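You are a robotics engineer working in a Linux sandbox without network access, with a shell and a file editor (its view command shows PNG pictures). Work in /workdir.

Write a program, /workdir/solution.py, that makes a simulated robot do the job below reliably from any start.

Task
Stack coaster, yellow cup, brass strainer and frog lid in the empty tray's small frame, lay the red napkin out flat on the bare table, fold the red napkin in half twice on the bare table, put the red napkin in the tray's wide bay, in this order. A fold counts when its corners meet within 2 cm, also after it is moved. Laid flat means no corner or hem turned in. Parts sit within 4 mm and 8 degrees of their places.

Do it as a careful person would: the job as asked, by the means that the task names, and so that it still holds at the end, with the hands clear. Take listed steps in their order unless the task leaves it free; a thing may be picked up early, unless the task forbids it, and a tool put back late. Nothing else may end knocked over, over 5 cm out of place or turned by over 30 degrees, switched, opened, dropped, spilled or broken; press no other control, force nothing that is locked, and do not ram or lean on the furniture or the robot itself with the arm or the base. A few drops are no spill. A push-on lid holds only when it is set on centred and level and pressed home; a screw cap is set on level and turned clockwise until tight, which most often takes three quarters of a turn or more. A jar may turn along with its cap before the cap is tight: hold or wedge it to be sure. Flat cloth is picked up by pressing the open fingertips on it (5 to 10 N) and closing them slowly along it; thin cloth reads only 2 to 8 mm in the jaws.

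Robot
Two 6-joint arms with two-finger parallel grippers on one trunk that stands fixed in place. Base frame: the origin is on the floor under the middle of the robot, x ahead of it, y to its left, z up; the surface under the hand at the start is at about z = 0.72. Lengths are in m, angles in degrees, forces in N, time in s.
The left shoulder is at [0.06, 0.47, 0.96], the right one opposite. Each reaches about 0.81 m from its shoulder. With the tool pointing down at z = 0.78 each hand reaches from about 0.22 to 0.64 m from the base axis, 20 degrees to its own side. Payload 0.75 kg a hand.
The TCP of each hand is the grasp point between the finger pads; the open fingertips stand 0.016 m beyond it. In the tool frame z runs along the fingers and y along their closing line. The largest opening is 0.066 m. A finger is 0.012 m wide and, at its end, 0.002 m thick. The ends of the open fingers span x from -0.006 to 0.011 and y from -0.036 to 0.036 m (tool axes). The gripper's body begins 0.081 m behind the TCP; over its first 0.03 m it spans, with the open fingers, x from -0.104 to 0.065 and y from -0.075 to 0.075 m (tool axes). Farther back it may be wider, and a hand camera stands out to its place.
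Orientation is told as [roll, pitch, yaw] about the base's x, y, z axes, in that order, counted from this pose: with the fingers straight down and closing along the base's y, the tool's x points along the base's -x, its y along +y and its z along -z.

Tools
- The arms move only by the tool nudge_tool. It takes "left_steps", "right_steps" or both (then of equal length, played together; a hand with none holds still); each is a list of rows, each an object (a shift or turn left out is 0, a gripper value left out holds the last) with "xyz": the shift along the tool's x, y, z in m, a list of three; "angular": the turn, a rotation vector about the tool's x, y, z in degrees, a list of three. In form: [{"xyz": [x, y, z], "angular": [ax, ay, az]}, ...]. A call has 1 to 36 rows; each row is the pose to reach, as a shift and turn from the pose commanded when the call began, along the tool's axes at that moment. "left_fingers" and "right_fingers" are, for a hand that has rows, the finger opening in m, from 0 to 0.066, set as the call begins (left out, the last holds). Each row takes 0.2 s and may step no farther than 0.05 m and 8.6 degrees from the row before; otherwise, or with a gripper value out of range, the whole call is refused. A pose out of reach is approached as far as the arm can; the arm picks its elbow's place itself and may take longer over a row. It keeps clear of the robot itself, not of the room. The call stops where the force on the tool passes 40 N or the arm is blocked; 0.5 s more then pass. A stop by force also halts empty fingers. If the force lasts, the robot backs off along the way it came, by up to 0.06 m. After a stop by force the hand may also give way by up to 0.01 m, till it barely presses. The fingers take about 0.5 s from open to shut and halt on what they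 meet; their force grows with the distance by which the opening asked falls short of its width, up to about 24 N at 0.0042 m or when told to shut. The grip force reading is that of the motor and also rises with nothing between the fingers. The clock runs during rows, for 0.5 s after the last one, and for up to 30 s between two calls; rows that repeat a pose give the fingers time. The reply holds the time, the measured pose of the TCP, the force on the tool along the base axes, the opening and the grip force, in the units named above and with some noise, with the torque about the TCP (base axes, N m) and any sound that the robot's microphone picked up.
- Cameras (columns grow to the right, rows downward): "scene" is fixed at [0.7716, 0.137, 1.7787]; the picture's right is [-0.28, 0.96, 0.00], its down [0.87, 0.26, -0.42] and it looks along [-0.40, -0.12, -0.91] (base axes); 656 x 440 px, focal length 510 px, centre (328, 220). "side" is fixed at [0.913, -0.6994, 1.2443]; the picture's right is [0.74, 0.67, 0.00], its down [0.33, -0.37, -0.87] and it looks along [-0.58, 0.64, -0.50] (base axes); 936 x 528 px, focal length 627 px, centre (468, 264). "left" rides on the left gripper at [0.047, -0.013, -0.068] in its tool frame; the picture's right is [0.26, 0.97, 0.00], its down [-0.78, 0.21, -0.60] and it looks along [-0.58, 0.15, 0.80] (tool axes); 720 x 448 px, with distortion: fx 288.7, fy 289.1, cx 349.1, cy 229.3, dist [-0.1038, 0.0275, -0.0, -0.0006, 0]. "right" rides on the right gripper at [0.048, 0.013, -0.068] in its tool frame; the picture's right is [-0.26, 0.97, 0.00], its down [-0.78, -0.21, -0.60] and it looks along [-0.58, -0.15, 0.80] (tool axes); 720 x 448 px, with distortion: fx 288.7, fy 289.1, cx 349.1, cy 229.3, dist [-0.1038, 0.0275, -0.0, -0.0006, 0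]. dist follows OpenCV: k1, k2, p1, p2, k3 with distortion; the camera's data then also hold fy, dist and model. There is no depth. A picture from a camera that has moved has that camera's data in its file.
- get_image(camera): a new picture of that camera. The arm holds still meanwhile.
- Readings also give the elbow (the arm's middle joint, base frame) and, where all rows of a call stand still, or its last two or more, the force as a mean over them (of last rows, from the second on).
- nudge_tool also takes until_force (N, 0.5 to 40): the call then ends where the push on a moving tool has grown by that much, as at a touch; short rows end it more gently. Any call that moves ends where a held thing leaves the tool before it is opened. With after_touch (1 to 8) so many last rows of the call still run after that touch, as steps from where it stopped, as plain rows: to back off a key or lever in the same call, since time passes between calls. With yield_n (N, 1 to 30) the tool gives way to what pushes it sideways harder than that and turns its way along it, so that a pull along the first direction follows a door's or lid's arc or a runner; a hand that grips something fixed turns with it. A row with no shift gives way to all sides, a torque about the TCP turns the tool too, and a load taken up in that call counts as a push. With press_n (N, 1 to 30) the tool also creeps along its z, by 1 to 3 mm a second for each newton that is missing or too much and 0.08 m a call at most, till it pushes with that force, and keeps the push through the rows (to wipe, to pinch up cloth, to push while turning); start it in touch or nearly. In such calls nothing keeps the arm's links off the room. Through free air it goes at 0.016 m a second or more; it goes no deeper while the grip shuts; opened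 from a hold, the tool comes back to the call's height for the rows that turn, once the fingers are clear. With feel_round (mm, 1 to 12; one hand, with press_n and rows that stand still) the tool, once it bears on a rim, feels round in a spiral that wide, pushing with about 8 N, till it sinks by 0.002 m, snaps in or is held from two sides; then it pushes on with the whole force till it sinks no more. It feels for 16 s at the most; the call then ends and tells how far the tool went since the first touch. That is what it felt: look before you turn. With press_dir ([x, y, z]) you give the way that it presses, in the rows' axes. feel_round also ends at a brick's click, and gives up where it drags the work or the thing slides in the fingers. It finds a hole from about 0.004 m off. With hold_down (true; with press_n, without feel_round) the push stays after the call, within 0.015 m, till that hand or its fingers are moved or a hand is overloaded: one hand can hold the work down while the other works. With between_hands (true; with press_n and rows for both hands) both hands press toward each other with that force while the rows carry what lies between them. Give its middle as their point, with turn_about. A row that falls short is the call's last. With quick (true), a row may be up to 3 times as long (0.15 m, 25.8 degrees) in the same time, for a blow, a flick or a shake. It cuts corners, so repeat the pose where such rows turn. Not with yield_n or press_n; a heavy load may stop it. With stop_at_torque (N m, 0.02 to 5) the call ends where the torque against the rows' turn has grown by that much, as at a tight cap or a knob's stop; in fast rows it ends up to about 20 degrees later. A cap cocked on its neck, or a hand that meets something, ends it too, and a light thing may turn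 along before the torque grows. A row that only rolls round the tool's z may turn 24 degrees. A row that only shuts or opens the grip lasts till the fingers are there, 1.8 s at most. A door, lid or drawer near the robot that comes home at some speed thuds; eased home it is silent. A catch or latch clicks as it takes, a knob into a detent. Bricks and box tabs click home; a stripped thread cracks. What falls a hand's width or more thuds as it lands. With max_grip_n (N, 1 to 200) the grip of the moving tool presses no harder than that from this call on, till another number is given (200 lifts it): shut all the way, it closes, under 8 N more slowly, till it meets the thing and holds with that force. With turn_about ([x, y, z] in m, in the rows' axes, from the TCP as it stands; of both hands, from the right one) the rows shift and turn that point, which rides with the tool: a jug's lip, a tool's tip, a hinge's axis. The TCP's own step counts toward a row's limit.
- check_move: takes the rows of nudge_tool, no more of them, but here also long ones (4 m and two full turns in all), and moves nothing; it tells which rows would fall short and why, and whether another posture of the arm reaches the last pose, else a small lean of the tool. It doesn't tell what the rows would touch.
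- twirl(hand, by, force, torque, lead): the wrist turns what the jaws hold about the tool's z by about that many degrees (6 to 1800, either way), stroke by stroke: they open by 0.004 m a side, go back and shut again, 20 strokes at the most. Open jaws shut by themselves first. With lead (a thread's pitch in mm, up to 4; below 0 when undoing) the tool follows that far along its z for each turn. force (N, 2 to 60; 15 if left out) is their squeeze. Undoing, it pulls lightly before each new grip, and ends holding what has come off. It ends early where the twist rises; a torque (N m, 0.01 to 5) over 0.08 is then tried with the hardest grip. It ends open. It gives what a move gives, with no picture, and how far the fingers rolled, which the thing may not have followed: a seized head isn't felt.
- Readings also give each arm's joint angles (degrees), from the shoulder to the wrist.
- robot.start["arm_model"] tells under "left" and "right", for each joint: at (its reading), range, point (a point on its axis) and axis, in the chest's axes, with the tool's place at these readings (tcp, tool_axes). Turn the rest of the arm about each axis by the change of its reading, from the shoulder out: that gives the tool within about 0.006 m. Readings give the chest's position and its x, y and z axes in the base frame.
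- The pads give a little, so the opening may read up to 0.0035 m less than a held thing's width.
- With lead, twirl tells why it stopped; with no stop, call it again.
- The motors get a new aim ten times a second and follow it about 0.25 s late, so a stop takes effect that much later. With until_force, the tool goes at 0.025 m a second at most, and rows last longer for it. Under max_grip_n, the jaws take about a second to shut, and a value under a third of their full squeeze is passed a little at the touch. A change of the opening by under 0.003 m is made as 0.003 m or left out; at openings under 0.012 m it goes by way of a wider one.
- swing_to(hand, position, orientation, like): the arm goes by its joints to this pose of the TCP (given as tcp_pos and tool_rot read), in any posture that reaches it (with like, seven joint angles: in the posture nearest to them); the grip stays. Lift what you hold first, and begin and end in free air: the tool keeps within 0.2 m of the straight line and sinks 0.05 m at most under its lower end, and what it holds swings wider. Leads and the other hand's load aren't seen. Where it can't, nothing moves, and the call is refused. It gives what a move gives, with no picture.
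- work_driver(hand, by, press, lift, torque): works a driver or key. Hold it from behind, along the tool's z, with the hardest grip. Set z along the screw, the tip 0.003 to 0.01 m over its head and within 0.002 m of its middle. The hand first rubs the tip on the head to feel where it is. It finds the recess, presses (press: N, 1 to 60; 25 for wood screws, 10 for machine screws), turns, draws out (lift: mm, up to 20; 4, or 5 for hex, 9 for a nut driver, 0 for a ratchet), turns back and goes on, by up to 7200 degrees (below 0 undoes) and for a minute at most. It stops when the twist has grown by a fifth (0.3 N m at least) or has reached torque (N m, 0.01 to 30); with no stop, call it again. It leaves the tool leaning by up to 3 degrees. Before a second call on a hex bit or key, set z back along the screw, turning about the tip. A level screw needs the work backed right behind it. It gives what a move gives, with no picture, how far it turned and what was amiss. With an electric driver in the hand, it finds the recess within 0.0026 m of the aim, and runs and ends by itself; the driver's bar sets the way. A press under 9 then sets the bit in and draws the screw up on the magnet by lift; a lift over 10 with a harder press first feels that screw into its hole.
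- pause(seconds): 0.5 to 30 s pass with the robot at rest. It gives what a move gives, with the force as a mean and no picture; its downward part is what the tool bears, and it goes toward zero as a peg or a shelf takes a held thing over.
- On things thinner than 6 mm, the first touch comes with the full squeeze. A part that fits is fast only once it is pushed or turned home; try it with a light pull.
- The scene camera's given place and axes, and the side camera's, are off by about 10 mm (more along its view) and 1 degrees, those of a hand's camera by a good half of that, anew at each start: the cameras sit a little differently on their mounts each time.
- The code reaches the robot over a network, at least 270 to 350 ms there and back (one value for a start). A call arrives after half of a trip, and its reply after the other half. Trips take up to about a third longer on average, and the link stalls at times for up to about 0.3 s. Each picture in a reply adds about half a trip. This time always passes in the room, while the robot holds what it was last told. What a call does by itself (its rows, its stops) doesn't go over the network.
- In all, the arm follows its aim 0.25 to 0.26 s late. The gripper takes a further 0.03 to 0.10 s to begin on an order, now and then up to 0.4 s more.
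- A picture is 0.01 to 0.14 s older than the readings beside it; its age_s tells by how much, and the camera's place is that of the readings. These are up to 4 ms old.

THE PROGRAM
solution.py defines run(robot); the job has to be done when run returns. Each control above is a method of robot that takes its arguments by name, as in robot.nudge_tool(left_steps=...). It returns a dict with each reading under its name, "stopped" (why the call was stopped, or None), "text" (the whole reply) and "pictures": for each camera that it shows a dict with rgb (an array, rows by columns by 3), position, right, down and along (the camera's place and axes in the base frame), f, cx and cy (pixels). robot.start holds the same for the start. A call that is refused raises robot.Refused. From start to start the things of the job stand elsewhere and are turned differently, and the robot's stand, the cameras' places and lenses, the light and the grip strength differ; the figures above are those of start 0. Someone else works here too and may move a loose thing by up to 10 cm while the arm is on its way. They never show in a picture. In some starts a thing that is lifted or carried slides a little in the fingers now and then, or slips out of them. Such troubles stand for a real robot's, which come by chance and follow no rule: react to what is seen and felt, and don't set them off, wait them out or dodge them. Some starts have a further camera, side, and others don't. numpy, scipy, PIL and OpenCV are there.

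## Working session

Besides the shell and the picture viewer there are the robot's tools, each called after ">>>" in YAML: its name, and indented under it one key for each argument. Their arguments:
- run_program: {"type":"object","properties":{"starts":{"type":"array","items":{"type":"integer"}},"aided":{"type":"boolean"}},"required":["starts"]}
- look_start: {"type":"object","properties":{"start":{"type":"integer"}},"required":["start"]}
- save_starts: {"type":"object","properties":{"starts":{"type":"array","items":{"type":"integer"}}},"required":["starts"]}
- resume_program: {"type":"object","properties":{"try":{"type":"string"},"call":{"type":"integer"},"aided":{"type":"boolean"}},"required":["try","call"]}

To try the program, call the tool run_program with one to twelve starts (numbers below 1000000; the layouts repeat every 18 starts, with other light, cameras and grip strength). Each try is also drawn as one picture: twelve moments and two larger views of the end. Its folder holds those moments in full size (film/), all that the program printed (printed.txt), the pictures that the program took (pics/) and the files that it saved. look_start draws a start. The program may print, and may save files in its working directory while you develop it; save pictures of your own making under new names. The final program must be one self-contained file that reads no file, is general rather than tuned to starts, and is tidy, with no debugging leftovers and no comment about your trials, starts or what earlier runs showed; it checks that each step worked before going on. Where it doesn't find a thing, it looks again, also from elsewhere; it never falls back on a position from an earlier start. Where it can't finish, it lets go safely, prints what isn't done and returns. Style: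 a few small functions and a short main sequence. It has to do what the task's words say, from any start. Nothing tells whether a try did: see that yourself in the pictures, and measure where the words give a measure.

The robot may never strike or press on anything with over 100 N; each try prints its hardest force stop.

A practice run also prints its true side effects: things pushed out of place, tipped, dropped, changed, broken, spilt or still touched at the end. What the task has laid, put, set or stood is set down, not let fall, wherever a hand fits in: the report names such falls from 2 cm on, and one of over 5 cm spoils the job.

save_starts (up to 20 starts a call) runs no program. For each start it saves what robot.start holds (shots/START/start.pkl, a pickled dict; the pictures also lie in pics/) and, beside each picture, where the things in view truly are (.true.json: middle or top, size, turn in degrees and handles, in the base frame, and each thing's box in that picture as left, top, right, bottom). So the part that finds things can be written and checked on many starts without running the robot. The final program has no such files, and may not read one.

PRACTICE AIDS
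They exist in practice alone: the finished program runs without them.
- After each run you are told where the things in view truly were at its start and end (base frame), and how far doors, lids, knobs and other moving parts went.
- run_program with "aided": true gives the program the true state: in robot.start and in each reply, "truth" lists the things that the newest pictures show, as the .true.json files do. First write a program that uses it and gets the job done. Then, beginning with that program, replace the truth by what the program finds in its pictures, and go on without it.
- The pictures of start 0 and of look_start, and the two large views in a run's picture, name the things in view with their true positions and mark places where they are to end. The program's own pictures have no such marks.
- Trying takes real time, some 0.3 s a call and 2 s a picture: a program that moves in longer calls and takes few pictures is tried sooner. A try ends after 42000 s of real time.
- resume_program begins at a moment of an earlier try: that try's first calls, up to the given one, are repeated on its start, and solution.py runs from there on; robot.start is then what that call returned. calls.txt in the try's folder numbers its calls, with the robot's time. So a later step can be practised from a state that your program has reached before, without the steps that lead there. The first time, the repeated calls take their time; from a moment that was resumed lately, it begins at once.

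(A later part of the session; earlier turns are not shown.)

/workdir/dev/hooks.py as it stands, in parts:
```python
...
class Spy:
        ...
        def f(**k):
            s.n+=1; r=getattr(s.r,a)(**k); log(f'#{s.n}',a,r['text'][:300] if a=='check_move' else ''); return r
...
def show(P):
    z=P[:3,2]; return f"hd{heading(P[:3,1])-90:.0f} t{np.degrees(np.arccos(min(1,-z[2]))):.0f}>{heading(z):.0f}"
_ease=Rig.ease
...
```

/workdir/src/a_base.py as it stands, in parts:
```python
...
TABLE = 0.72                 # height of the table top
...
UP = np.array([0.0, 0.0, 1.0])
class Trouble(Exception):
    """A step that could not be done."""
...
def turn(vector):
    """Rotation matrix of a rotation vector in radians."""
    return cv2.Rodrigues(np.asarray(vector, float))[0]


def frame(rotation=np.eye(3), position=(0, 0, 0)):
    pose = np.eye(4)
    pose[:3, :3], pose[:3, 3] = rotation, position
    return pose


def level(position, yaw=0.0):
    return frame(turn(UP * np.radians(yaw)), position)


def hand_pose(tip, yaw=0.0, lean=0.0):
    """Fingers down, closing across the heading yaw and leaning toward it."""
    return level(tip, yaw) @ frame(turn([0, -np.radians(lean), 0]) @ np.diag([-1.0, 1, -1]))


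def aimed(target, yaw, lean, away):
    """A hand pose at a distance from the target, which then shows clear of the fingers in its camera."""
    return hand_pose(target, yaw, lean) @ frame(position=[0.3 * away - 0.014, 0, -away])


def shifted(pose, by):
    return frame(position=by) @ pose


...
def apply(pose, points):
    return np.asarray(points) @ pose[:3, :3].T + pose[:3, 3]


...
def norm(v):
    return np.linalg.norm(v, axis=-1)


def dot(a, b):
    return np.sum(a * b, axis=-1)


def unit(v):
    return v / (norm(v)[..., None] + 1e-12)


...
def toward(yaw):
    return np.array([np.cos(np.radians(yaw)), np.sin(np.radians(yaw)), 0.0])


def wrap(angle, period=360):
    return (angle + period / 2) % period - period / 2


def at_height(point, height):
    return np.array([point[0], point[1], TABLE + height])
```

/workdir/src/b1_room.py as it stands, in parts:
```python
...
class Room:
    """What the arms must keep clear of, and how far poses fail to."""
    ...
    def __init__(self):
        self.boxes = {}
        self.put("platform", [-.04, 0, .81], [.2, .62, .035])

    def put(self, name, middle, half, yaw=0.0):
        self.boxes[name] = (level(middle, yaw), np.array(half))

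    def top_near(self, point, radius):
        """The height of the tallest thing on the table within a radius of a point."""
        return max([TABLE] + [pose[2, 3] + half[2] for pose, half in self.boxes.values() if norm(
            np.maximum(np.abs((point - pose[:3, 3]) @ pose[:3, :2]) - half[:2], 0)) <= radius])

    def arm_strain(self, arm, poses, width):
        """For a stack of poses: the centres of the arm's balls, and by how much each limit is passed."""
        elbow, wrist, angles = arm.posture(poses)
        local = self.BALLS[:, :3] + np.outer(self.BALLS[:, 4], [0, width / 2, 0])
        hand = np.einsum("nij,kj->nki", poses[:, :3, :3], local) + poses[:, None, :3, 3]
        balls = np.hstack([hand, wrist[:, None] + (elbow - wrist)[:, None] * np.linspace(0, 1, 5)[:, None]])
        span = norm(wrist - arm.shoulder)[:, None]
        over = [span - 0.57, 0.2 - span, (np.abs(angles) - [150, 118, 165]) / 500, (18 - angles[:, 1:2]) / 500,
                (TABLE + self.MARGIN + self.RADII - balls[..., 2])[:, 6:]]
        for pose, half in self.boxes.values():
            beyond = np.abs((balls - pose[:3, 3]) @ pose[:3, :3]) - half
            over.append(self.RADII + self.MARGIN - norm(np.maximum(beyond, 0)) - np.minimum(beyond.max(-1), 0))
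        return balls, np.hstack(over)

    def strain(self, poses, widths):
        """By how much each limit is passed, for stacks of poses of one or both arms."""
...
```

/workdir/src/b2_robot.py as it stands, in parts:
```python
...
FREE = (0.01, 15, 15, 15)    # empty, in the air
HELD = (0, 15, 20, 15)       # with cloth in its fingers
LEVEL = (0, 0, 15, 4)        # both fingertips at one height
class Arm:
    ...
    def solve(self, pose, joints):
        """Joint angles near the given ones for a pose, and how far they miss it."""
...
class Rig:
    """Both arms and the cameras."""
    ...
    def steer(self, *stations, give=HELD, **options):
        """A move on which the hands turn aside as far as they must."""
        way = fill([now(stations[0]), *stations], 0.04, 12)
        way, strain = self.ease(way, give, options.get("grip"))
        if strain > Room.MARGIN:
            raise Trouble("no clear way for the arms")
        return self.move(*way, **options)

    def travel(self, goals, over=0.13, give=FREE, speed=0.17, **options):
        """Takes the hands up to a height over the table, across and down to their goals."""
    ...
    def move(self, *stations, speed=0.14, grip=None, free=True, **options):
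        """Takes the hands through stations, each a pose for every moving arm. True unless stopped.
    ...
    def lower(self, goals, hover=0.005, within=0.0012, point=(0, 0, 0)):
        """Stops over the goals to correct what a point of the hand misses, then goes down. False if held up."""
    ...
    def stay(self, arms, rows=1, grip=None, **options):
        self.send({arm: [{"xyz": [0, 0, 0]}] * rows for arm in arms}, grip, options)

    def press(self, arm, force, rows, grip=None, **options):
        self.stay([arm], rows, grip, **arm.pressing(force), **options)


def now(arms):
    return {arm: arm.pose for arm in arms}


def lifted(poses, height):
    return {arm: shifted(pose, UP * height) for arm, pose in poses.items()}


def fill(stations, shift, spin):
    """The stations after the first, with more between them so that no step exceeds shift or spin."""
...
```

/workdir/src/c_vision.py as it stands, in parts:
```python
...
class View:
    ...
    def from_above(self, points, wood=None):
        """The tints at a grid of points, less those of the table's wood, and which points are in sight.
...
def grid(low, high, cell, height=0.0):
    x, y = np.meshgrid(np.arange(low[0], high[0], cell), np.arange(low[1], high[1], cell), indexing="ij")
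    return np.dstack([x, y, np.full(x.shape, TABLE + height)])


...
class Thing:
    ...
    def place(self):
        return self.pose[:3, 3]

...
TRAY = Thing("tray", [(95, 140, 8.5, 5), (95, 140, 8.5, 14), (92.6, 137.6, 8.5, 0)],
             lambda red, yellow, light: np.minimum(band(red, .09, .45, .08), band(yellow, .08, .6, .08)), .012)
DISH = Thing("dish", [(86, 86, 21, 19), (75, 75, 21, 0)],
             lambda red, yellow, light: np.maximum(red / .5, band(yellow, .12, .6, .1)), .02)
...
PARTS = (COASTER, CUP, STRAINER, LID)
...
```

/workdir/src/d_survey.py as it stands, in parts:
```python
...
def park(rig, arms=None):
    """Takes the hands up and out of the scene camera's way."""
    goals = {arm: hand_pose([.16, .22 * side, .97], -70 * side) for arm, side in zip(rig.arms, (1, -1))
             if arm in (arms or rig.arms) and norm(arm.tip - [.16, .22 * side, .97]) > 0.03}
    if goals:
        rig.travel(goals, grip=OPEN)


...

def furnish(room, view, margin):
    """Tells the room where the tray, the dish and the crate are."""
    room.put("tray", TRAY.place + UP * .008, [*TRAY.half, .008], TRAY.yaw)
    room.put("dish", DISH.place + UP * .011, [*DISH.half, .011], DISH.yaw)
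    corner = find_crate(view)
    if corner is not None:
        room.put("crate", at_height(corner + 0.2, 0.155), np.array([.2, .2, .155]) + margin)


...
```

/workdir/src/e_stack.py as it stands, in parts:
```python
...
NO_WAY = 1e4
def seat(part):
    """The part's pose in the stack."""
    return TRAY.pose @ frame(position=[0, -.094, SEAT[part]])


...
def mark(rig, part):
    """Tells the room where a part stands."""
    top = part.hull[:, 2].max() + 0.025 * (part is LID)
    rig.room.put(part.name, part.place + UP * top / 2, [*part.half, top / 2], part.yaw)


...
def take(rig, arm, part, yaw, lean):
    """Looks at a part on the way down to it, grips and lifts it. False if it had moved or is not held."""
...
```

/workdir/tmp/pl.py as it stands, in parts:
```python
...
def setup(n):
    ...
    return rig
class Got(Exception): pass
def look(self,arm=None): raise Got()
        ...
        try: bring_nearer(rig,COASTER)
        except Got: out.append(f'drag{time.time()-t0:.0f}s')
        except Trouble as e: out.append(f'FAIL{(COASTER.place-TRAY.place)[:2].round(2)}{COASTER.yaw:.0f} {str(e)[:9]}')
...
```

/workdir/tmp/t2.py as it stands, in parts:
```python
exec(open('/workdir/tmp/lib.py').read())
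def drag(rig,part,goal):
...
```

```bash
cd /workdir && python3 - <<'E'
p='src/d_survey.py'; s=open(p).read()
s=s.replace('''def furnish(room, view, margin):
    """Tells the room where the tray, the dish and the crate are."""
''','''def find_edge(view):
    """How far ahead the table begins."""
    points = grid([TRAY.place[0] - .17, DISH.place[1] + .13], TRAY.place - [.085, .15, 0], .003)
    tints = np.median(view.from_above(points)[0], 1) * [3, 3, 1]
    return points[1 + norm(tints[2:] - tints[:-2]).argmax(), 0, 0] + .005


def furnish(room, view, margin):
    """Tells the room where the table's edge, the tray, the dish and the crate are."""
    room.edge = find_edge(view)
''')
open(p,'w').write(s)
p='src/b1_room.py'; s=open(p).read()
s=s.replace("        self.boxes = {}\n","        self.boxes, self.edge = {}, None\n")
s=s.replace('''    def arm_strain(''','''    def bare(self, points, margin):
        """Whether all points lie on the bare table, with a margin to its edge and to the things on it."""
        return all(point[0] > self.edge + margin and self.top_near(point, margin) == TABLE for point in points)

    def arm_strain(''')
open(p,'w').write(s)
E
cat > src/f_cloth.py <<'E'


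# ---------------------------------------------------------------- seeing and gripping the napkin

SIDE = 0.268                 # length of a hem as it lies
HOLD = 0.121                 # half the distance between two hands that hold a hem by its corners


class Outline:
    """The napkin's outline in a square area of a picture, taken to lie at a height over the table."""

    def __init__(self, view, middle, half, height=0.003):
        cell = max(0.0007, half / 280)
        points = grid(middle[:2] - half, middle[:2] + half, cell, height)
        tints, seen = view.from_above(points)
        red = ndimage.binary_opening(seen & (tints[..., 0] - tints[..., 1] > .4))
        rims = cv2.findContours(red.astype(np.uint8), cv2.RETR_EXTERNAL, cv2.CHAIN_APPROX_NONE)[0]
        rim = max(rims, key=cv2.contourArea, default=np.zeros((1, 1, 2), np.int32))
        column, row = rim[:, 0].T
        run = np.r_[0, np.cumsum(norm(np.diff(points[row, column], axis=0)))]
        even = np.searchsorted(run, np.arange(0, run[-1] + 1e-6, 0.001)).clip(0, len(run) - 1)
        self.rim = points[row, column][even]
        self.real = ndimage.binary_erosion(seen, iterations=4)[row, column][even]
        self.area = cv2.contourArea(rim) * cell ** 2

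    def tips(self, span=22, widest=125):
        """Its corners, each a point and the heading into the cloth, as judged over span mm of rim."""
        back, ahead = (unit(np.roll(self.rim, step, 0) - self.rim) for step in (span, -span))
        sharp = np.where(np.cross(ahead, back)[:, 2] > 0, dot(back, ahead), -1)
        peaks = (sharp == ndimage.maximum_filter1d(sharp, 2 * span, mode="wrap")) & (sharp > np.cos(np.radians(widest)))
        found = []
        for index in np.flatnonzero(peaks & ndimage.minimum_filter1d(self.real, span, mode="wrap")):
            near, inward = np.take(self.rim, index + np.arange(-6, 7), 0, mode="wrap"), back[index] + ahead[index]
            found.append((near[np.argmin(near @ inward)], heading(inward)))
        return found

    def tip_near(self, point, within, **options):
        """The corner that is nearest to a point, or None."""
        near = [tip for tip in self.tips(**options) if norm((tip[0] - point)[:2]) < within]
        return min(near, key=lambda tip: norm((tip[0] - point)[:2]), default=None)

    def corners(self, yaw):
        """Its outermost points near left, near right, far right and far left, as seen along a heading."""
        return np.array([self.rim[np.argmax(self.rim @ toward(yaw + 135 + 90 * k))] for k in range(4)])


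def overview(rig, arms=None):
    """The napkin's outline in the scene picture, with these hands (or both) out of the way."""
    park(rig, arms)
    return Outline(rig.look(), np.array([rig.room.edge + .2, TRAY.place[1] - .3]), 0.5)


def pinch_pose(tip, inward, bite, yaw, lean):
    """The fingertips on the table either side of a corner, reaching in from its tip as far as the bite."""
    pose = hand_pose([0, 0, 0], yaw, lean)
    end = apply(pose, np.outer(np.linspace(-.006, .011, 18), [1, 0, 0]))
    low = end[:, 2].min()
    return shifted(pose, at_height(tip + toward(inward) * (bite - max(end[end[:, 2] < low + .003] @ toward(inward))), -low))


def stance(rig, arm, tip, inward, width=0.05, bite=0.023, lean=10, outward=False):
    """What the easiest pinch of a corner costs, and its pose as a function of the corner's place."""
    options = [(2 * abs(turn_) + abs(tilt - lean), inward + 180 * outward + turn_, tilt)
               for turn_ in range(-30, 31, 5) for tilt in range(-20, 51, 5)]
    poses = np.array([pinch_pose(tip, inward, bite, yaw, tilt) for _, yaw, tilt in options])
    over = rig.room.arm_strain(arm, poses, width)[1].max(1)
    brink = poses[:, 0, 3] - np.abs(poses[:, 0, 1]) * width / 2 < rig.room.edge
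    costs = np.array([cost for cost, *_ in options]) + 3000 * np.maximum(over + .003, 0) + NO_WAY * (brink | (over > .005))
    return costs.min(), lambda place: pinch_pose(place, inward, bite, *options[costs.argmin()][1:])


def has_cloth(*arms):
    return all(.0006 < arm.width < .012 for arm in arms)


def close_ups(rig, corners, width):
    """Looks at a corner with each hand, and returns where they truly are; None if one is not there."""
    rig.travel({arm: aimed(at_height(tip, 0), yaw, -5, .08) for arm, (tip, yaw) in corners.items()}, over=.1, grip=width)
    found = {arm: Outline(rig.look(arm), tip, .07).tip_near(tip, .03) for arm, (tip, _) in corners.items()}
    return found if all(found.values()) else None


def sweep(rig, goals, width):
    """Sets the open fingertips on the table and shuts them on the cloth between them."""
    rig.steer(lifted(goals, .03), give=(0.003, 10, 10, 5), grip=width, max_grip_n=200)
    rig.lower(goals, hover=.014, within=.002)
    for arm in goals:
        rig.press(arm, 6, 3)
        rig.press(arm, 6, 2, grip=0)
    return has_cloth(*goals)


def pinch_corners(rig, corners):
    """Takes a corner of a single layer in each hand."""
    found = close_ups(rig, {arm: (tip, heading(stance(rig, arm, tip, inward)[1](tip)[:3, 1]) - 90)
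                            for arm, (tip, inward) in corners.items()}, 0.05)
    if found is None:
        return False
    plans = {arm: stance(rig, arm, found[arm][0], corners[arm][1]) for arm in found}
    return all(cost < NO_WAY for cost, _ in plans.values()) and sweep(
        rig, {arm: pose(found[arm][0]) for arm, (_, pose) in plans.items()}, 0.05)


def let_go(rig, arms, width=0.045):
    rig.stay(arms, grip=width)
    rig.steer(lifted(now(arms), .05), give=FREE, speed=0.08)


def hem(rig, middle, yaw, ahead, height, lean=10):
    """Both hands holding a hem across a heading, ahead of a point and at a height."""
    return {arm: hand_pose(at_height(middle + toward(yaw) * ahead + toward(yaw + 90) * HOLD * sign, height),
                           yaw - 45 * sign, lean) for arm, sign in zip(rig.arms, (1, -1))}
E
cat > src/g_lay.py <<'E'


# ---------------------------------------------------------------- laying the napkin out

def lay_site(room):
    """Where the middle of the flat napkin's near hem is to lie."""
    x = max(room.edge + .03, .29)
    free = [y for y in np.arange(DISH.place[1], TRAY.place[1], .005)
            if room.bare([at_height([x + ahead, y], 0) for ahead in np.arange(0, SIDE, .02)], 0.005)]
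    margin = min(SIDE / 2 + .05, (free[-1] - free[0]) / 2)
    return at_height([x, np.clip(0, free[0] + margin, free[-1] - margin)], 0)


def draw_out(rig):
    """Pinches the napkin in the dish near a corner, and draws it out over the table."""
    arm, outward = rig.right, DISH.yaw + 135
    rig.travel({arm: aimed(DISH.place + toward(outward) * .06, outward, 0, .12)}, grip=.04, max_grip_n=200)
    rim = Outline(rig.look(arm), DISH.place + toward(outward) * .07, .07, .027).rim
    tip = rim[np.argmax(rim @ toward(outward))]
    goal = rig.ease([{arm: hand_pose(at_height(tip - toward(outward) * .04, .008), outward)}], LEVEL, .04)[0][0]
    rig.move(lifted(goal, .05))
    rig.lower(goal, hover=.035, within=.002)
    rig.press(arm, 7, 4)
    rig.press(arm, 7, 2, grip=0)
    if not has_cloth(arm):
        return let_go(rig, [arm])
    x = max(rig.room.edge + .19, DISH.place[0] - .05)
    end = at_height([x, min(TRAY.place[1] - .25, arm.shoulder[1] + np.sqrt(.68 ** 2 - (x - arm.shoulder[0]) ** 2))], .01)
    start = arm.tip
    rig.steer(lifted(now([arm]), .05), {arm: hand_pose(at_height(.7 * start + .3 * end, .055), 115, 10)},
              {arm: hand_pose(end + [0, -.03, .03], 95, 32)}, {arm: hand_pose(end, 95, 35)}, speed=0.1, free=False)
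    rig.press(arm, 5, 3)
    rig.press(arm, 5, 1, grip=.05)
    rig.steer(lifted(now([arm]), .08), give=FREE)


def flat_corners(outline):
    """The napkin's corners if it lies flat, else None."""
    corners = outline.corners(wrap(cv2.minAreaRect(outline.rim[:, :2].astype(np.float32))[2], 90))
    sides, diagonals = (norm(corners - np.roll(corners, step, 0)) for step in (1, 2))
    return corners if sides.min() > .25 and diagonals.min() > .36 and outline.area > .066 else None


def take_near_corner(rig, arm, tips, slant):
    """Pinches the corner that lies nearest to the robot, favouring one side by slant."""
    tips = [tip for tip in tips if rig.room.top_near(tip[0], .02) == TABLE and stance(rig, arm, *tip)[0] < NO_WAY]
    return bool(tips) and pinch_corners(rig, {arm: min(tips, key=lambda tip: tip[0] @ [1, -slant, 0])})


def spread(rig, site):
    """Lifts the napkin by the two held corners and lays it down from its far hem to the site."""
    rig.steer(hem(rig, site, 0, .08, .15), hem(rig, site, 0, .2, .31, 35), hem(rig, site, 0, .295, .30, 45),
              give=(0.003, 15, 20, 15), free=False)
    rig.steer(*[hem(rig, site, 0, *station) for station in ((.29, .245, 45), (.205, .215, 35), (.125, .16, 20),
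                                                            (.055, .08), (.012, .025))],
              give=(0.002, 15, 20, 15), speed=0.1, free=False)
    rig.steer(hem(rig, site, 0, .002, .006), speed=0.06, free=False)


def lay_out(rig):
    """Lays the napkin out flat and returns its corners."""
    left, right = rig.arms
    site = lay_site(rig.room)
    for attempt in range(6):
        outline = overview(rig)
        if flat_corners(outline) is not None:
            return flat_corners(outline)
        if outline.area < .035:
            draw_out(rig)
            continue
        if take_near_corner(rig, left, outline.tips(), .5):
            rig.steer(lifted(now([left]), .035), {left: hem(rig, site - [0, .045, 0], 0, .025, .035)[left]}, speed=0.1)
            tips = [tip for tip in overview(rig, [right]).tips() if .17 < norm(tip[0] - left.tip) < .3]
            if take_near_corner(rig, right, tips, -.5) and has_cloth(left):
                rig.steer(lifted(now([right]), .04), speed=0.08)
                spread(rig, site)
        let_go(rig, rig.arms)
    raise Trouble("the napkin does not lie flat")
E
cat > src/h_fold.py <<'E'


# ---------------------------------------------------------------- folding the napkin

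class Strip:
    """A frame along the open edge of the once folded napkin, from near to far; mirrored if side is -1."""

    def __init__(self, origin, yaw, side):
        self.origin, self.yaw, self.side = at_height(origin, 0), yaw, side
        self.along, self.across = toward(yaw), toward(self.heading(90))

    def heading(self, yaw):
        return self.yaw + self.side * yaw

    def at(self, along, across, height=0.0):
        return self.origin + self.along * along + self.across * across + UP * height

    def arms(self, rig):
        """The arm on the open side and the arm on the crease's side."""
        return rig.arms[::self.side]


BACK = 0.055                 # how far the strip is drawn back as its near end is lifted


def plan_strip(rig):
    """The place for the first fold from which the hands reach all further steps most easily."""
    def cost(strip):
        opener, creaser = strip.arms(rig)
        reaches = [(opener, .255, -.15, .66), (opener, .255, -.014, .59), (opener, .017, -.017, .54),
                   (creaser, .014, .06, .61), (creaser, .014, -.014, .57), (creaser, .02, -.13, .55),
                   (creaser, SIDE - BACK - .04, -.11, .57), (rig.left, SIDE - BACK - .016, -.016, .58 - .03 * strip.side)]
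        return sum(max(0, norm((strip.at(along, across) - arm.shoulder)[:2]) - easy) ** 2
                   for arm, along, across, easy in reaches) + (strip.yaw / 1000) ** 2

    def free(strip):
        edges = [[strip.at(along, across) for along in np.linspace(0, SIDE, 9)] for across in (0, -SIDE / 2, .055)]
        return (rig.room.bare(edges[0] + edges[1], .03) and strip.at(-BACK, 0)[0] > .235 and strip.at(-BACK, -.12)[0] > .235
                and max(rig.room.top_near(point, .005) for point in edges[2]) == TABLE)

    strips = [Strip([x, y], yaw, side) for x in rig.room.edge + np.arange(.032, .14, .012) for yaw in range(-30, 31, 5)
              for y in np.arange(DISH.place[1] + .1, TRAY.place[1] - .16, .012) for side in (1, -1)]
    return next(filter(free, sorted(strips, key=cost)))


def hang_and_land(rig, start, strip):
    """Lifts the held hem, turns it to the strip and draws the napkin's lower half onto the table there."""
    middle, yaw = strip.at(SIDE / 2, 0), strip.heading(-90)
    first, last = start + [.05, 0, 0], middle - toward(yaw) * .06
    turning = [hem(rig, first + (last - first) * [share, share ** 2, 0], yaw * share, 0, .29)
               for share in np.linspace(1 / 6, 1, 6)]
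    rig.steer(lifted(now(rig.arms), .04), hem(rig, start, 0, .03, .18), *turning, give=(0.002, 15, 20, 15), free=False)
    rig.steer(*[hem(rig, middle, yaw, *station) for station in ((-.05, .245), (0, .22), (.09, .2), (.15, .1))],
              give=(0.001, 15, 20, 15), speed=0.1, free=False)


def fold_once(rig, corners):
    """Folds the flat napkin in half and returns the strip's frame."""
    strip, yaw = plan_strip(rig), heading(corners[0] - corners[1]) - 90
    if not pinch_corners(rig, {rig.left: (corners[0], yaw - 45), rig.right: (corners[1], yaw + 45)}):
        return None
    hang_and_land(rig, corners[:2].mean(0), strip)
    middle, yaw = strip.at(SIDE / 2, 0), strip.heading(-90)
    rig.steer(hem(rig, middle, yaw, .133, .105), hem(rig, middle, yaw, .093, .095, 0),
              hem(rig, middle, yaw, .058, .073, -15), speed=0.08, free=False)
    guesses = [middle + toward(yaw + 90) * SIDE / 2 * sign for sign in (1, -1)]
    left, right = lower_corners(rig, guesses)
    middle, yaw = (left + right) / 2, heading(left - right) - 90
    rig.steer(hem(rig, middle, yaw, .031, .043, 0), speed=0.06, free=False)
    rig.steer(hem(rig, middle, yaw, .012, .014), speed=0.04, free=False)
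    let_go(rig, rig.arms)
    near, far = (right, left)[::strip.side]
    return Strip(near, heading(far - near), strip.side)


def lower_corners(rig, guesses):
    found = [Outline(rig.look(arm), guess, .07).tip_near(guess, .045, span=16) for arm, guess in zip(rig.arms, guesses)]
    return [guess if tip is None else tip[0] for tip, guess in zip(found, guesses)]


def slanted(strip, tip, yaw, tilt):
    """A hand at a heading in the strip's frame, with its fingers tilted toward the open edge."""
    return frame(turn(np.cross(strip.across, UP) * np.radians(tilt)) @ hand_pose(tip, strip.heading(yaw))[:3, :3], tip)


def pinch_crease(rig, strip):
    """Slips a fingertip under the near end of the crease, and shuts the other on it."""
    arm, width = strip.arms(rig)[1], 0.03

    def pose(inside, height):
        finger = strip.across * np.cos(np.radians(35)) + UP * np.sin(np.radians(35))
        return {arm: slanted(strip, strip.at(end + .02, edge + inside, height) + finger * (width / 2 + .002), 180, 35)}

    end, edge = 0, -SIDE / 2
    rig.travel(pose(-.02, .06), grip=width)
    rim = Outline(rig.look(arm), strip.at(.02, edge), .07, .004)
    along, across = ((rim.rim[rim.real] - strip.origin) @ np.c_[strip.along, strip.across]).T
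    crease = across[(along > .015) & (along < .04) & (across < -.1)]
    if len(crease) < 5:
        return False
    edge = np.median(crease)
    hems = along[(across > edge + .008) & (across < edge + .03) & (along < .03)]
    end = np.median(hems) if len(hems) else 0
    rig.move(pose(-.012, .025), speed=0.08)
    rig.lower(pose(-.012, 0), hover=.008, within=.002)
    rig.press(arm, 2, 3)
    floor = arm.tip[2] - pose(0, 0)[arm][2, 3]
    rig.move(pose(-.012, floor + .002), speed=0.02)
    rig.move(pose(.009, floor + .002), speed=0.04, free=False)
    rig.stay([arm], grip=0)
    return has_cloth(arm)


def fold_again(rig, strip):
    """Folds the strip's near half onto its far half and returns the open corner."""
    opener, creaser = strip.arms(rig)
    found = close_ups(rig, {opener: (strip.origin, strip.heading(-45))}, .064)
    if not found or not pinch_crease(rig, strip):
        return None
    tip = found[opener][0]
    if not sweep(rig, {opener: stance(rig, opener, tip, strip.heading(-45), .064, .024, 30)[1](tip)}, .064):
        return None
    held = now(rig.arms)
    rig.steer(lifted(held, .025), {arm: shifted(pose, UP * .09 - strip.along * BACK) for arm, pose in held.items()},
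              speed=0.08, free=False)

    def hands(back, height, share):
        return {opener: hand_pose(far + UP * height - strip.along * back - strip.across * .018,
                                  strip.heading(90 * share - 45), 30 - 60 * share),
                creaser: slanted(strip, far + UP * height - strip.along * (back + .006) - strip.across * .118,
                                 180 - 180 * share, 35 + 15 * np.sin(np.pi * share))}

    far = far_corner(rig, None, strip.at(SIDE - BACK - .03, 0))
    rig.steer(hands(.19, .105, .2), hands(.135, .108, .5), hands(.095, .098, .7), speed=0.08, free=False)
    far = far_corner(rig, opener, far)
    rig.steer(hands(.066, .076, .87), hands(.05, .048, 1), speed=0.08, free=False)
    rig.steer(hands(.04, .022, 1), speed=0.04, free=False)
    rig.stay([creaser], grip=.03)
    rig.steer({creaser: shifted(creaser.pose, (UP - strip.across) * .025)},
              {creaser: hand_pose(far + UP * .14 - strip.across * .25 - strip.along * .1, strip.yaw)}, give=FREE, speed=0.1)
    rig.stay([opener], grip=.03)
    rig.steer({opener: shifted(opener.pose, toward(strip.heading(45)) * .025 + UP * .01)}, speed=0.06)
    rig.steer(lifted(now([opener]), .06), speed=0.08)
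    return far


def far_corner(rig, arm, guess):
    tip = Outline(rig.look(arm), guess, .08, .004).tip_near(guess, .05)
    return at_height(guess if tip is None else tip[0], 0)


def pat(rig, arm, tip, outward, floor=0.0):
    """Presses the tips at an open corner down."""
    goal = rig.ease([{arm: hand_pose(at_height(tip - toward(outward) * .012, floor + .012), outward)}], HELD, 0)[0][0]
    rig.steer(lifted(goal, .04), grip=.012)
    rig.move(goal, speed=0.05, free=False)
    rig.press(arm, 4, 4)
    rig.steer(lifted(goal, .05))


def stow(rig, tip, outward):
    """Takes the folded napkin by its open corner and lays it in the tray's wide bay."""
    arm = rig.left
    park(rig, [rig.right])
    found = close_ups(rig, {arm: (tip, outward)}, .064)
    if not found:
        return False
    tip = found[arm][0]
    if not sweep(rig, {arm: stance(rig, arm, tip, outward + 180, .064, .033, 0, True)[1](tip)}, .064):
        return False
    grip, inward = arm.pose, -toward(outward)
    rig.steer(*[{arm: shifted(grip, UP * rise + inward * back)} for rise, back in ((.04, 0), (.13, .03), (.22, .07))],
              free=False)
    bay, yaw = apply(TRAY.pose, [0, .044, 0]), TRAY.yaw - 45

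    def hand(ahead, height, lean=15):
        return {arm: hand_pose(at_height(bay + toward(yaw) * ahead, height), yaw, lean)}

    rig.steer(lifted(now([arm]), .09), hand(-.035, .316), hand(-.125, .226, 0), free=False)
    rig.steer(hand(-.115, .176, 0), hand(-.075, .151), hand(-.015, .121), hand(.04, .061, 25), speed=0.1, free=False)
    rig.steer(hand(.07, .021, 25), speed=0.05, free=False)
    held = has_cloth(arm)
    let_go(rig, [arm], .04)
    return held
E
cat > tmp/pl2.py <<'E'
exec(open('/workdir/tmp/pl.py').read().replace("tmp/lib","/workdir/tmp/lib").split("class Got")[0])
def show(P):
    z=P[:3,2]; return f"t{np.degrees(np.arccos(min(1,-z[2]))):.0f}"
W=[]
def fmove(self,*st,grip=None,**k):
    for s in fill([now(st[0]),*st],.03,10):
        for a,p in s.items():
            a.joints,m=a.solve(p,a.joints)
            if m>.002: W.append(f'IK{a.side[0]}')
    if grip is not None:
        for a in st[0]: a.width=max(grip,.002)
    return True
def fsend(self,rows,grip,o):
    if grip is not None:
        for a in rows: a.width=max(grip,.002)
    return True
Rig.move=fmove; Rig.send=fsend
_e=Rig.ease
def ease(self,st,*a,**k):
    e,w=_e(self,st,*a,**k); f=sys._getframe(2); 
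    if f.f_code.co_name=='travel': f=f.f_back
    t=max(np.degrees(np.arccos(min(1,-p[2,2]))) for s in e for p in s.values())
    if w>.002 or t>52: W.append(f'{f.f_code.co_name}:{f.f_lineno}:{w*1000:.0f}mm/t{t:.0f}')
    return e,0
Rig.ease=ease
Rig.look=lambda s,a=None:None
class Outline:
    def __init__(s,v,m,h,z=0):
        s.m=m; s.rim=np.vstack([m+UP*0+toward(a)*r for a in range(0,360,5) for r in (.001,.005,.01,.02,.03)]); s.real=np.ones(len(s.rim),bool)
    def tip_near(s,p,w,**k): return p,0
for n in range(int(sys.argv[1]),18,2):
    rig=setup(n); room=rig.room; room.edge=TRAY.place[0]-.132; W.clear(); t0=time.time()
    for th in (TRAY,DISH): th.put(level(th.place,wrap(th.yaw,90)))
    for p in PARTS: p.put(seat(p)); mark(rig,p)
    site=lay_site(room); draw_out(rig); park(rig)
    pinch_corners(rig,{rig.left:(site+[0,.09,0],-45),rig.right:(site-[0,.17,0],45)}); spread(rig,site); let_go(rig,rig.arms); park(rig)
    c=np.array([site+[0,.134,0],site-[0,.134,0]]); st=fold_once(rig,c); far=fold_again(rig,st)
    if far is not None: pat(rig,st.arms(rig)[0],far,st.heading(45)); cost,p=stance(rig,rig.left,far,st.heading(225),.064,.033,0,True); stow(rig,far,st.heading(45))
    print(n,TRAY.place[:2],'lay',site[:2],'strip',st.origin[:2],round(st.yaw),st.side,'stow',round(cost),show(p(far)),*W,f'{time.time()-t0:.0f}s')
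E
(python3 tmp/pl2.py 0 > tmp/o0 2>&1 &  python3 tmp/pl2.py 1 > tmp/o1 2>&1; wait); cat tmp/o0 tmp/o1 | cut -c1-420
```

```text
0 [0.385 0.32 ] lay [ 0.29  -0.011] strip [ 0.285 -0.005] 30 1 stow 0 t0 close_ups:78:26mm/t33 pinch_crease:95:31mm/t71 IKr IKr IKr IKr IKr IKr IKr IKr fold_again:134:0mm/t64 IKr IKr IKr IKr IKr IKr IKr IKr IKr IKr IKr IKr IKr IKr IKr IKr IKr IKr IKr IKr IKr IKr IKr IKr IKr IKr IKr IKr IKr IKr IKr IKr IKr IKr IKr IKr IKr IKr IKr IKr IKr IKr IKr IKr IKr IKr IKr IKr IKr IKr IKr IKr IKr IKr IKr IKr IKr IKr 5s
2 [0.485 0.37 ] lay [0.383 0.016] strip [0.385 0.019] 30 1 stow 60 t20 spread:52:0mm/t57 spread:54:0mm/t54 hang_and_land:53:1mm/t76 IKl fold_once:64:0mm/t74 close_ups:78:20mm/t25 pinch_crease:95:23mm/t36 fold_again:134:0mm/t54 IKr IKr IKr IKr IKr IKr IKr IKr IKr IKr IKr IKr IKr IKr IKr IKr IKr IKr IKr IKr IKr IKr IKr IKr IKr IKr IKr IKr IKr IKr IKr IKr IKr IKr IKr IKr IKr IKr IKr IKr IKr IKr IKr IKr IKr IKr IKr IKr I
4 [0.385 0.32 ] lay [ 0.29  -0.014] strip [ 0.285 -0.002] 30 1 stow 0 t0 close_ups:78:19mm/t31 pinch_crease:95:27mm/t56 fold_again:134:0mm/t64 IKr IKr IKr IKr IKr IKr IKr IKr IKr IKr IKr IKr IKr IKr IKr IKr IKr IKr IKr IKr IKr IKr IKr IKr IKr IKr IKr IKr IKr IKr IKr IKr 4s
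6 [0.335 0.32 ] lay [ 0.29  -0.005] strip [ 0.283 -0.005] 30 1 stow 0 t0 close_ups:78:25mm/t32 pinch_crease:95:28mm/t71 IKr IKr IKr IKr IKr IKr IKr fold_again:134:0mm/t64 IKr IKr IKr IKr IKr IKr IKr IKr IKr IKr IKr IKr IKr IKr IKr IKr IKr IKr IKr IKr IKr IKr IKr IKr IKr IKr IKr IKr IKr IKr IKr IKr IKr IKr IKr IKr IKr IKr IKr IKr IKr IKr IKr IKr IKr IKr IKr IKr IKr IKr IKr IKr IKr IKr IKr IKr IKr 5s
8 [0.385 0.32 ] lay [ 0.29  -0.013] strip [ 0.285 -0.002] 30 1 stow 0 t0 close_ups:78:28mm/t33 pinch_crease:95:26mm/t35 fold_again:134:0mm/t64 IKr IKr IKr IKr IKr IKr IKr IKr IKr IKr IKr IKr IKr IKr IKr IKr IKr IKr IKr IKr IKr IKr IKr IKr IKr IKr IKr IKr IKr IKr IKr IKr 4s
10 [0.385 0.22 ] lay [ 0.29  -0.109] strip [ 0.297 -0.088] 0 -1 stow 35 t35 close_ups:78:19mm/t25 pinch_crease:95:8mm/t39 IKl IKl IKl IKl IKl IKl IKl IKl IKl IKl IKl IKl IKl sweep:85:21mm/t40 5s
12 [0.485 0.42 ] lay [0.383 0.098] strip [0.385 0.03 ] 30 1 stow 50 t20 spread:52:0mm/t76 spread:54:0mm/t73 hang_and_land:53:0mm/t70 fold_once:64:0mm/t68 close_ups:78:19mm/t25 pinch_crease:95:37mm/t53 IKr IKr IKr IKr sweep:85:5mm/t30 IKr IKr IKr IKr IKr IKr IKr IKr IKr IKr IKr IKr IKr IKr IKr IKr IKr IKr IKr IKr IKr IKr IKr IKr IKr IKr IKr IKr IKr IKr IKr IKr IKr IKr IKr IKr IKr IKr IKr IKr IKr IKr IKr IKr IKr IKr IK
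14 [0.385 0.42 ] lay [0.29  0.081] strip [0.285 0.041] 25 1 stow 0 t0 close_ups:78:38mm/t45 pinch_crease:95:21mm/t33 fold_again:134:0mm/t63 IKr IKr IKr IKr IKr IKr IKr IKr IKr IKr IKr IKr IKr IKr IKr IKr 4s
16 [0.335 0.27 ] lay [ 0.29  -0.064] strip [ 0.283 -0.029] 30 1 stow 5 t5 close_ups:78:32mm/t25 pinch_crease:95:33mm/t35 fold_again:134:1mm/t64 IKr IKr IKr IKr IKr IKr IKr IKr IKr IKr IKr IKr IKr IKr IKr IKr IKr IKr IKr IKr IKr IKr IKr IKr IKr IKr IKr IKr IKr IKr IKr IKr IKr IKr IKr IKr IKr IKr IKr IKr IKr IKr IKr IKr IKr IKr IKr IKr IKr IKr IKr IKr IKr IKr IKr IKr IKr 5s
1 [0.385 0.32 ] lay [0.29  0.008] strip [ 0.285 -0.009] 30 1 stow 0 t0 close_ups:78:19mm/t28 pinch_crease:95:27mm/t56 fold_again:134:0mm/t64 IKr IKr IKr IKr IKr IKr IKr IKr IKr IKr IKr IKr IKr IKr IKr IKr IKr IKr IKr IKr IKr IKr IKr IKr IKr IKr IKr IKr IKr IKr IKr IKr IKr IKr IKr IKr IKr IKr IKr IKr IKr IKr IKr IKr IKr IKr IKr IKr IKr IKr IKr IKr IKr IKr IKr IKr 4s
3 [0.435 0.37 ] lay [0.333 0.059] strip [0.335 0.021] 30 1 stow 5 t5 close_ups:78:14mm/t31 pinch_crease:95:23mm/t36 fold_again:134:0mm/t64 IKr IKr IKr IKr IKr IKr IKr IKr IKr IKr IKr IKr IKr IKr IKr IKr IKr IKr IKr IKr IKr IKr IKr IKr IKr IKr IKr IKr IKr IKr IKr IKr IKr 4s
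5 [0.385 0.42 ] lay [0.29  0.027] strip [ 0.285 -0.006] 30 1 stow 0 t0 close_ups:78:20mm/t29 pinch_crease:95:28mm/t55 fold_again:134:0mm/t64 IKr IKr IKr IKr IKr IKr IKr IKr IKr IKr IKr IKr IKr IKr IKr IKr IKr IKr IKr IKr IKr IKr IKr IKr IKr IKr IKr IKr IKr IKr IKr IKr IKr IKr IKr IKr IKr IKr IKr IKr IKr IKr IKr IKr IKr IKr IKr IKr IKr IKr IKr IKr IKr IKr IKr IKr 4s
7 [0.385 0.32 ] lay [0.29  0.014] strip [ 0.285 -0.001] 30 1 stow 0 t0 close_ups:78:28mm/t32 pinch_crease:95:25mm/t35 fold_again:134:0mm/t64 IKr IKr IKr IKr IKr IKr IKr IKr IKr IKr IKr IKr IKr IKr IKr IKr IKr IKr IKr IKr IKr IKr IKr IKr IKr IKr IKr IKr IKr IKr IKr IKr 4s
9 [0.385 0.22 ] lay [ 0.29  -0.104] strip [ 0.297 -0.095] 0 -1 stow 35 t35 close_ups:78:21mm/t29 pinch_crease:95:9mm/t35 IKl IKl IKl IKl IKl IKl IKl IKl IKl IKl IKl IKl sweep:85:20mm/t40 5s
11 [0.385 0.42 ] lay [0.29  0.107] strip [0.285 0.059] 25 1 stow 0 t0 close_ups:78:18mm/t29 pinch_crease:95:29mm/t51 fold_again:134:0mm/t63 IKr IKr IKr IKr IKr IKr IKr IKr IKr IKr IKr IKr IKr IKr IKr IKr IKr IKr IKr IKr IKr IKr IKr IKr IKr IKr IKr IKr IKr IKr IKr IKr IKr IKr IKr 4s
13 [0.385 0.42 ] lay [0.29 0.09] strip [0.285 0.02 ] 25 1 stow 0 t0 close_ups:78:28mm/t38 pinch_crease:95:16mm/t36 fold_again:134:0mm/t63 IKr IKr IKr IKr IKr IKr IKr IKr IKr IKr IKr IKr IKr IKr IKr IKr 4s
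15 [0.435 0.37 ] lay [0.333 0.052] strip [0.335 0.021] 30 1 stow 5 t5 close_ups:78:20mm/t31 pinch_crease:95:27mm/t59 fold_again:134:0mm/t64 IKr IKr IKr IKr IKr IKr IKr IKr IKr IKr IKr IKr IKr IKr IKr IKr IKr IKr IKr IKr IKr IKr IKr IKr IKr IKr IKr IKr IKr IKr IKr IKr IKr 4s
17 [0.335 0.37 ] lay [0.29 0.  ] strip [ 0.283 -0.008] 30 1 stow 0 t0 close_ups:78:21mm/t31 pinch_crease:95:21mm/t50 fold_again:134:0mm/t64 IKr IKr IKr IKr IKr IKr IKr IKr IKr IKr IKr IKr IKr IKr IKr IKr IKr IKr IKr IKr IKr IKr IKr IKr IKr IKr IKr IKr IKr IKr IKr IKr IKr IKr IKr IKr IKr IKr IKr IKr IKr IKr IKr IKr IKr IKr IKr IKr IKr IKr IKr IKr IKr IKr IKr IKr IKr 4s
```

```bash
cd /workdir && python3 - <<'E'
p='src/h_fold.py'; s=open(p).read()
s=s.replace("for yaw in range(-30, 31, 5)","for yaw in range(-15, 16, 5)")
s=s.replace('''    found = close_ups(rig, {opener: (strip.origin, strip.heading(-45))}, .064)
    if not found or not pinch_crease(rig, strip):
        return None
''','''    found = pinch_crease(rig, strip) and close_ups(rig, {opener: (strip.origin, strip.heading(-45))}, .064)
    if not found:
        return None
''')
open(p,'w').write(s)
p='tmp/pl2.py'; s=open(p).read()
s=s.replace("W.append(f'IK{a.side[0]}')","W.append(f'IK{a.side[0]}') if not W or W[-1][:2]!='IK' else 0")
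s=s.replace("    if w>.002 or t>52: W.append(f'{f.f_code.co_name}:{f.f_lineno}:{w*1000:.0f}mm/t{t:.0f}')","""    why=''
    if w>.002:
        wd={x:x.width if len(a)<2 or a[1] is None or x not in st[0] else a[1] for x in self.arms}
        O=np.array([self.room.strain({x:s.get(x,x.pose)[None] for x in self.arms},wd)[0] for s in e]); i,j=np.unravel_index(O.argmax(),O.shape); nb=len(Room.RADII)
        names=[sd+':'+x for sd in 'LR' for x in ['far','near','swing','bend','roll','sing']+['table']*(nb-6)+[f'{b}{q}' for b in self.room.boxes for q in range(nb)]]+[f'hands{q}' for q in range(nb)]
        why=f'({names[j]}@{i}/{len(e)})'
    if w>.002 or t>52: W.append(f'{f.f_code.co_name}:{f.f_lineno}:{w*1000:.0f}mm/t{t:.0f}'+why)""")
open(p,'w').write(s)
E
(python3 tmp/pl2.py 0 > tmp/o0 2>&1 &  python3 tmp/pl2.py 1 > tmp/o1 2>&1; wait); cat tmp/o0 tmp/o1 | cut -c1-420
```

```text
0 [0.385 0.32 ] lay [ 0.29  -0.011] strip [0.297 0.055] 15 1 stow 0 t0 fold_again:134:1mm/t63 fold_again:136:1mm/t55 IKr 4s
2 [0.485 0.37 ] lay [0.383 0.016] strip [0.385 0.055] 15 1 stow 10130 t20 spread:52:0mm/t57 spread:54:0mm/t54 hang_and_land:53:11mm/t76(L:far@11/12) IKl fold_once:64:10mm/t80(L:far@0/12) IKl close_ups:78:14mm/t32(R:roll@0/10) sweep:85:14mm/t30(R:roll@0/3) fold_again:134:0mm/t63 IKr 6s
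4 [0.385 0.32 ] lay [ 0.29  -0.014] strip [0.297 0.058] 15 1 stow 0 t0 fold_again:134:1mm/t63 fold_again:136:1mm/t55 IKr 4s
6 [0.335 0.32 ] lay [ 0.29  -0.005] strip [0.295 0.055] 15 1 stow 0 t0 fold_again:134:1mm/t64 fold_again:136:0mm/t55 IKr 4s
8 [0.385 0.32 ] lay [ 0.29  -0.013] strip [0.297 0.058] 15 1 stow 0 t0 fold_again:134:1mm/t63 fold_again:136:1mm/t55 IKr 4s
10 [0.385 0.22 ] lay [ 0.29  -0.109] strip [ 0.297 -0.088] 0 -1 stow 35 t35 IKl close_ups:78:21mm/t19(L:lid18@0/10) sweep:85:21mm/t41(L:lid18@0/4) 4s
12 [0.485 0.42 ] lay [0.383 0.098] strip [0.385 0.054] 15 1 stow 10131 t20 spread:52:0mm/t76 spread:54:0mm/t73 hang_and_land:53:13mm/t76(L:roll@11/12) IKl fold_once:64:10mm/t80(L:far@0/11) IKl close_ups:78:14mm/t33(R:roll@0/10) sweep:85:14mm/t30(R:roll@0/3) fold_again:134:0mm/t63 fold_again:136:0mm/t56 IKr 6s
14 [0.385 0.42 ] lay [0.29  0.081] strip [0.297 0.053] 15 1 stow 0 t0 fold_again:134:1mm/t63 fold_again:136:1mm/t55 IKr 4s
16 [0.335 0.27 ] lay [ 0.29  -0.064] strip [0.295 0.031] 15 1 stow 10 t10 fold_again:134:1mm/t64 fold_again:136:0mm/t55 IKr 4s
1 [0.385 0.32 ] lay [0.29  0.008] strip [0.297 0.051] 15 1 stow 0 t0 fold_again:134:1mm/t64 fold_again:136:0mm/t56 IKr 4s
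3 [0.435 0.37 ] lay [0.333 0.059] strip [0.335 0.057] 15 1 stow 40 t20 hang_and_land:53:0mm/t57 fold_once:64:0mm/t56 close_ups:78:5mm/t21(R:roll@0/10) sweep:85:5mm/t30(R:roll@0/3) fold_again:134:0mm/t62 fold_again:136:0mm/t53 IKr 4s
5 [0.385 0.42 ] lay [0.29  0.027] strip [0.297 0.054] 15 1 stow 0 t0 fold_again:134:1mm/t62 fold_again:136:1mm/t55 IKr 4s
7 [0.385 0.32 ] lay [0.29  0.014] strip [0.297 0.059] 15 1 stow 0 t0 fold_again:134:1mm/t63 fold_again:136:1mm/t55 IKr 4s
9 [0.385 0.22 ] lay [ 0.29  -0.104] strip [ 0.297 -0.095] 0 -1 stow 35 t35 IKl close_ups:78:20mm/t18(L:roll@0/10) sweep:85:20mm/t41(L:roll@0/4) 4s
11 [0.385 0.42 ] lay [0.29  0.107] strip [0.297 0.071] 15 1 stow 0 t0 close_ups:78:3mm/t13(R:roll@0/10) sweep:85:3mm/t25(R:roll@0/3) fold_again:134:1mm/t64 fold_again:136:1mm/t56 IKr 4s
13 [0.385 0.42 ] lay [0.29 0.09] strip [0.297 0.056] 15 1 stow 0 t0 fold_again:134:1mm/t63 fold_again:136:1mm/t55 IKr 4s
15 [0.435 0.37 ] lay [0.333 0.052] strip [0.335 0.057] 15 1 stow 40 t20 hang_and_land:53:0mm/t57 fold_once:64:0mm/t56 close_ups:78:5mm/t21(R:roll@0/10) sweep:85:5mm/t30(R:roll@0/3) fold_again:134:0mm/t62 fold_again:136:1mm/t53 IKr 4s
17 [0.335 0.37 ] lay [0.29 0.  ] strip [0.295 0.052] 15 1 stow 0 t0 fold_again:134:1mm/t64 fold_again:136:0mm/t55 IKr 4s
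```

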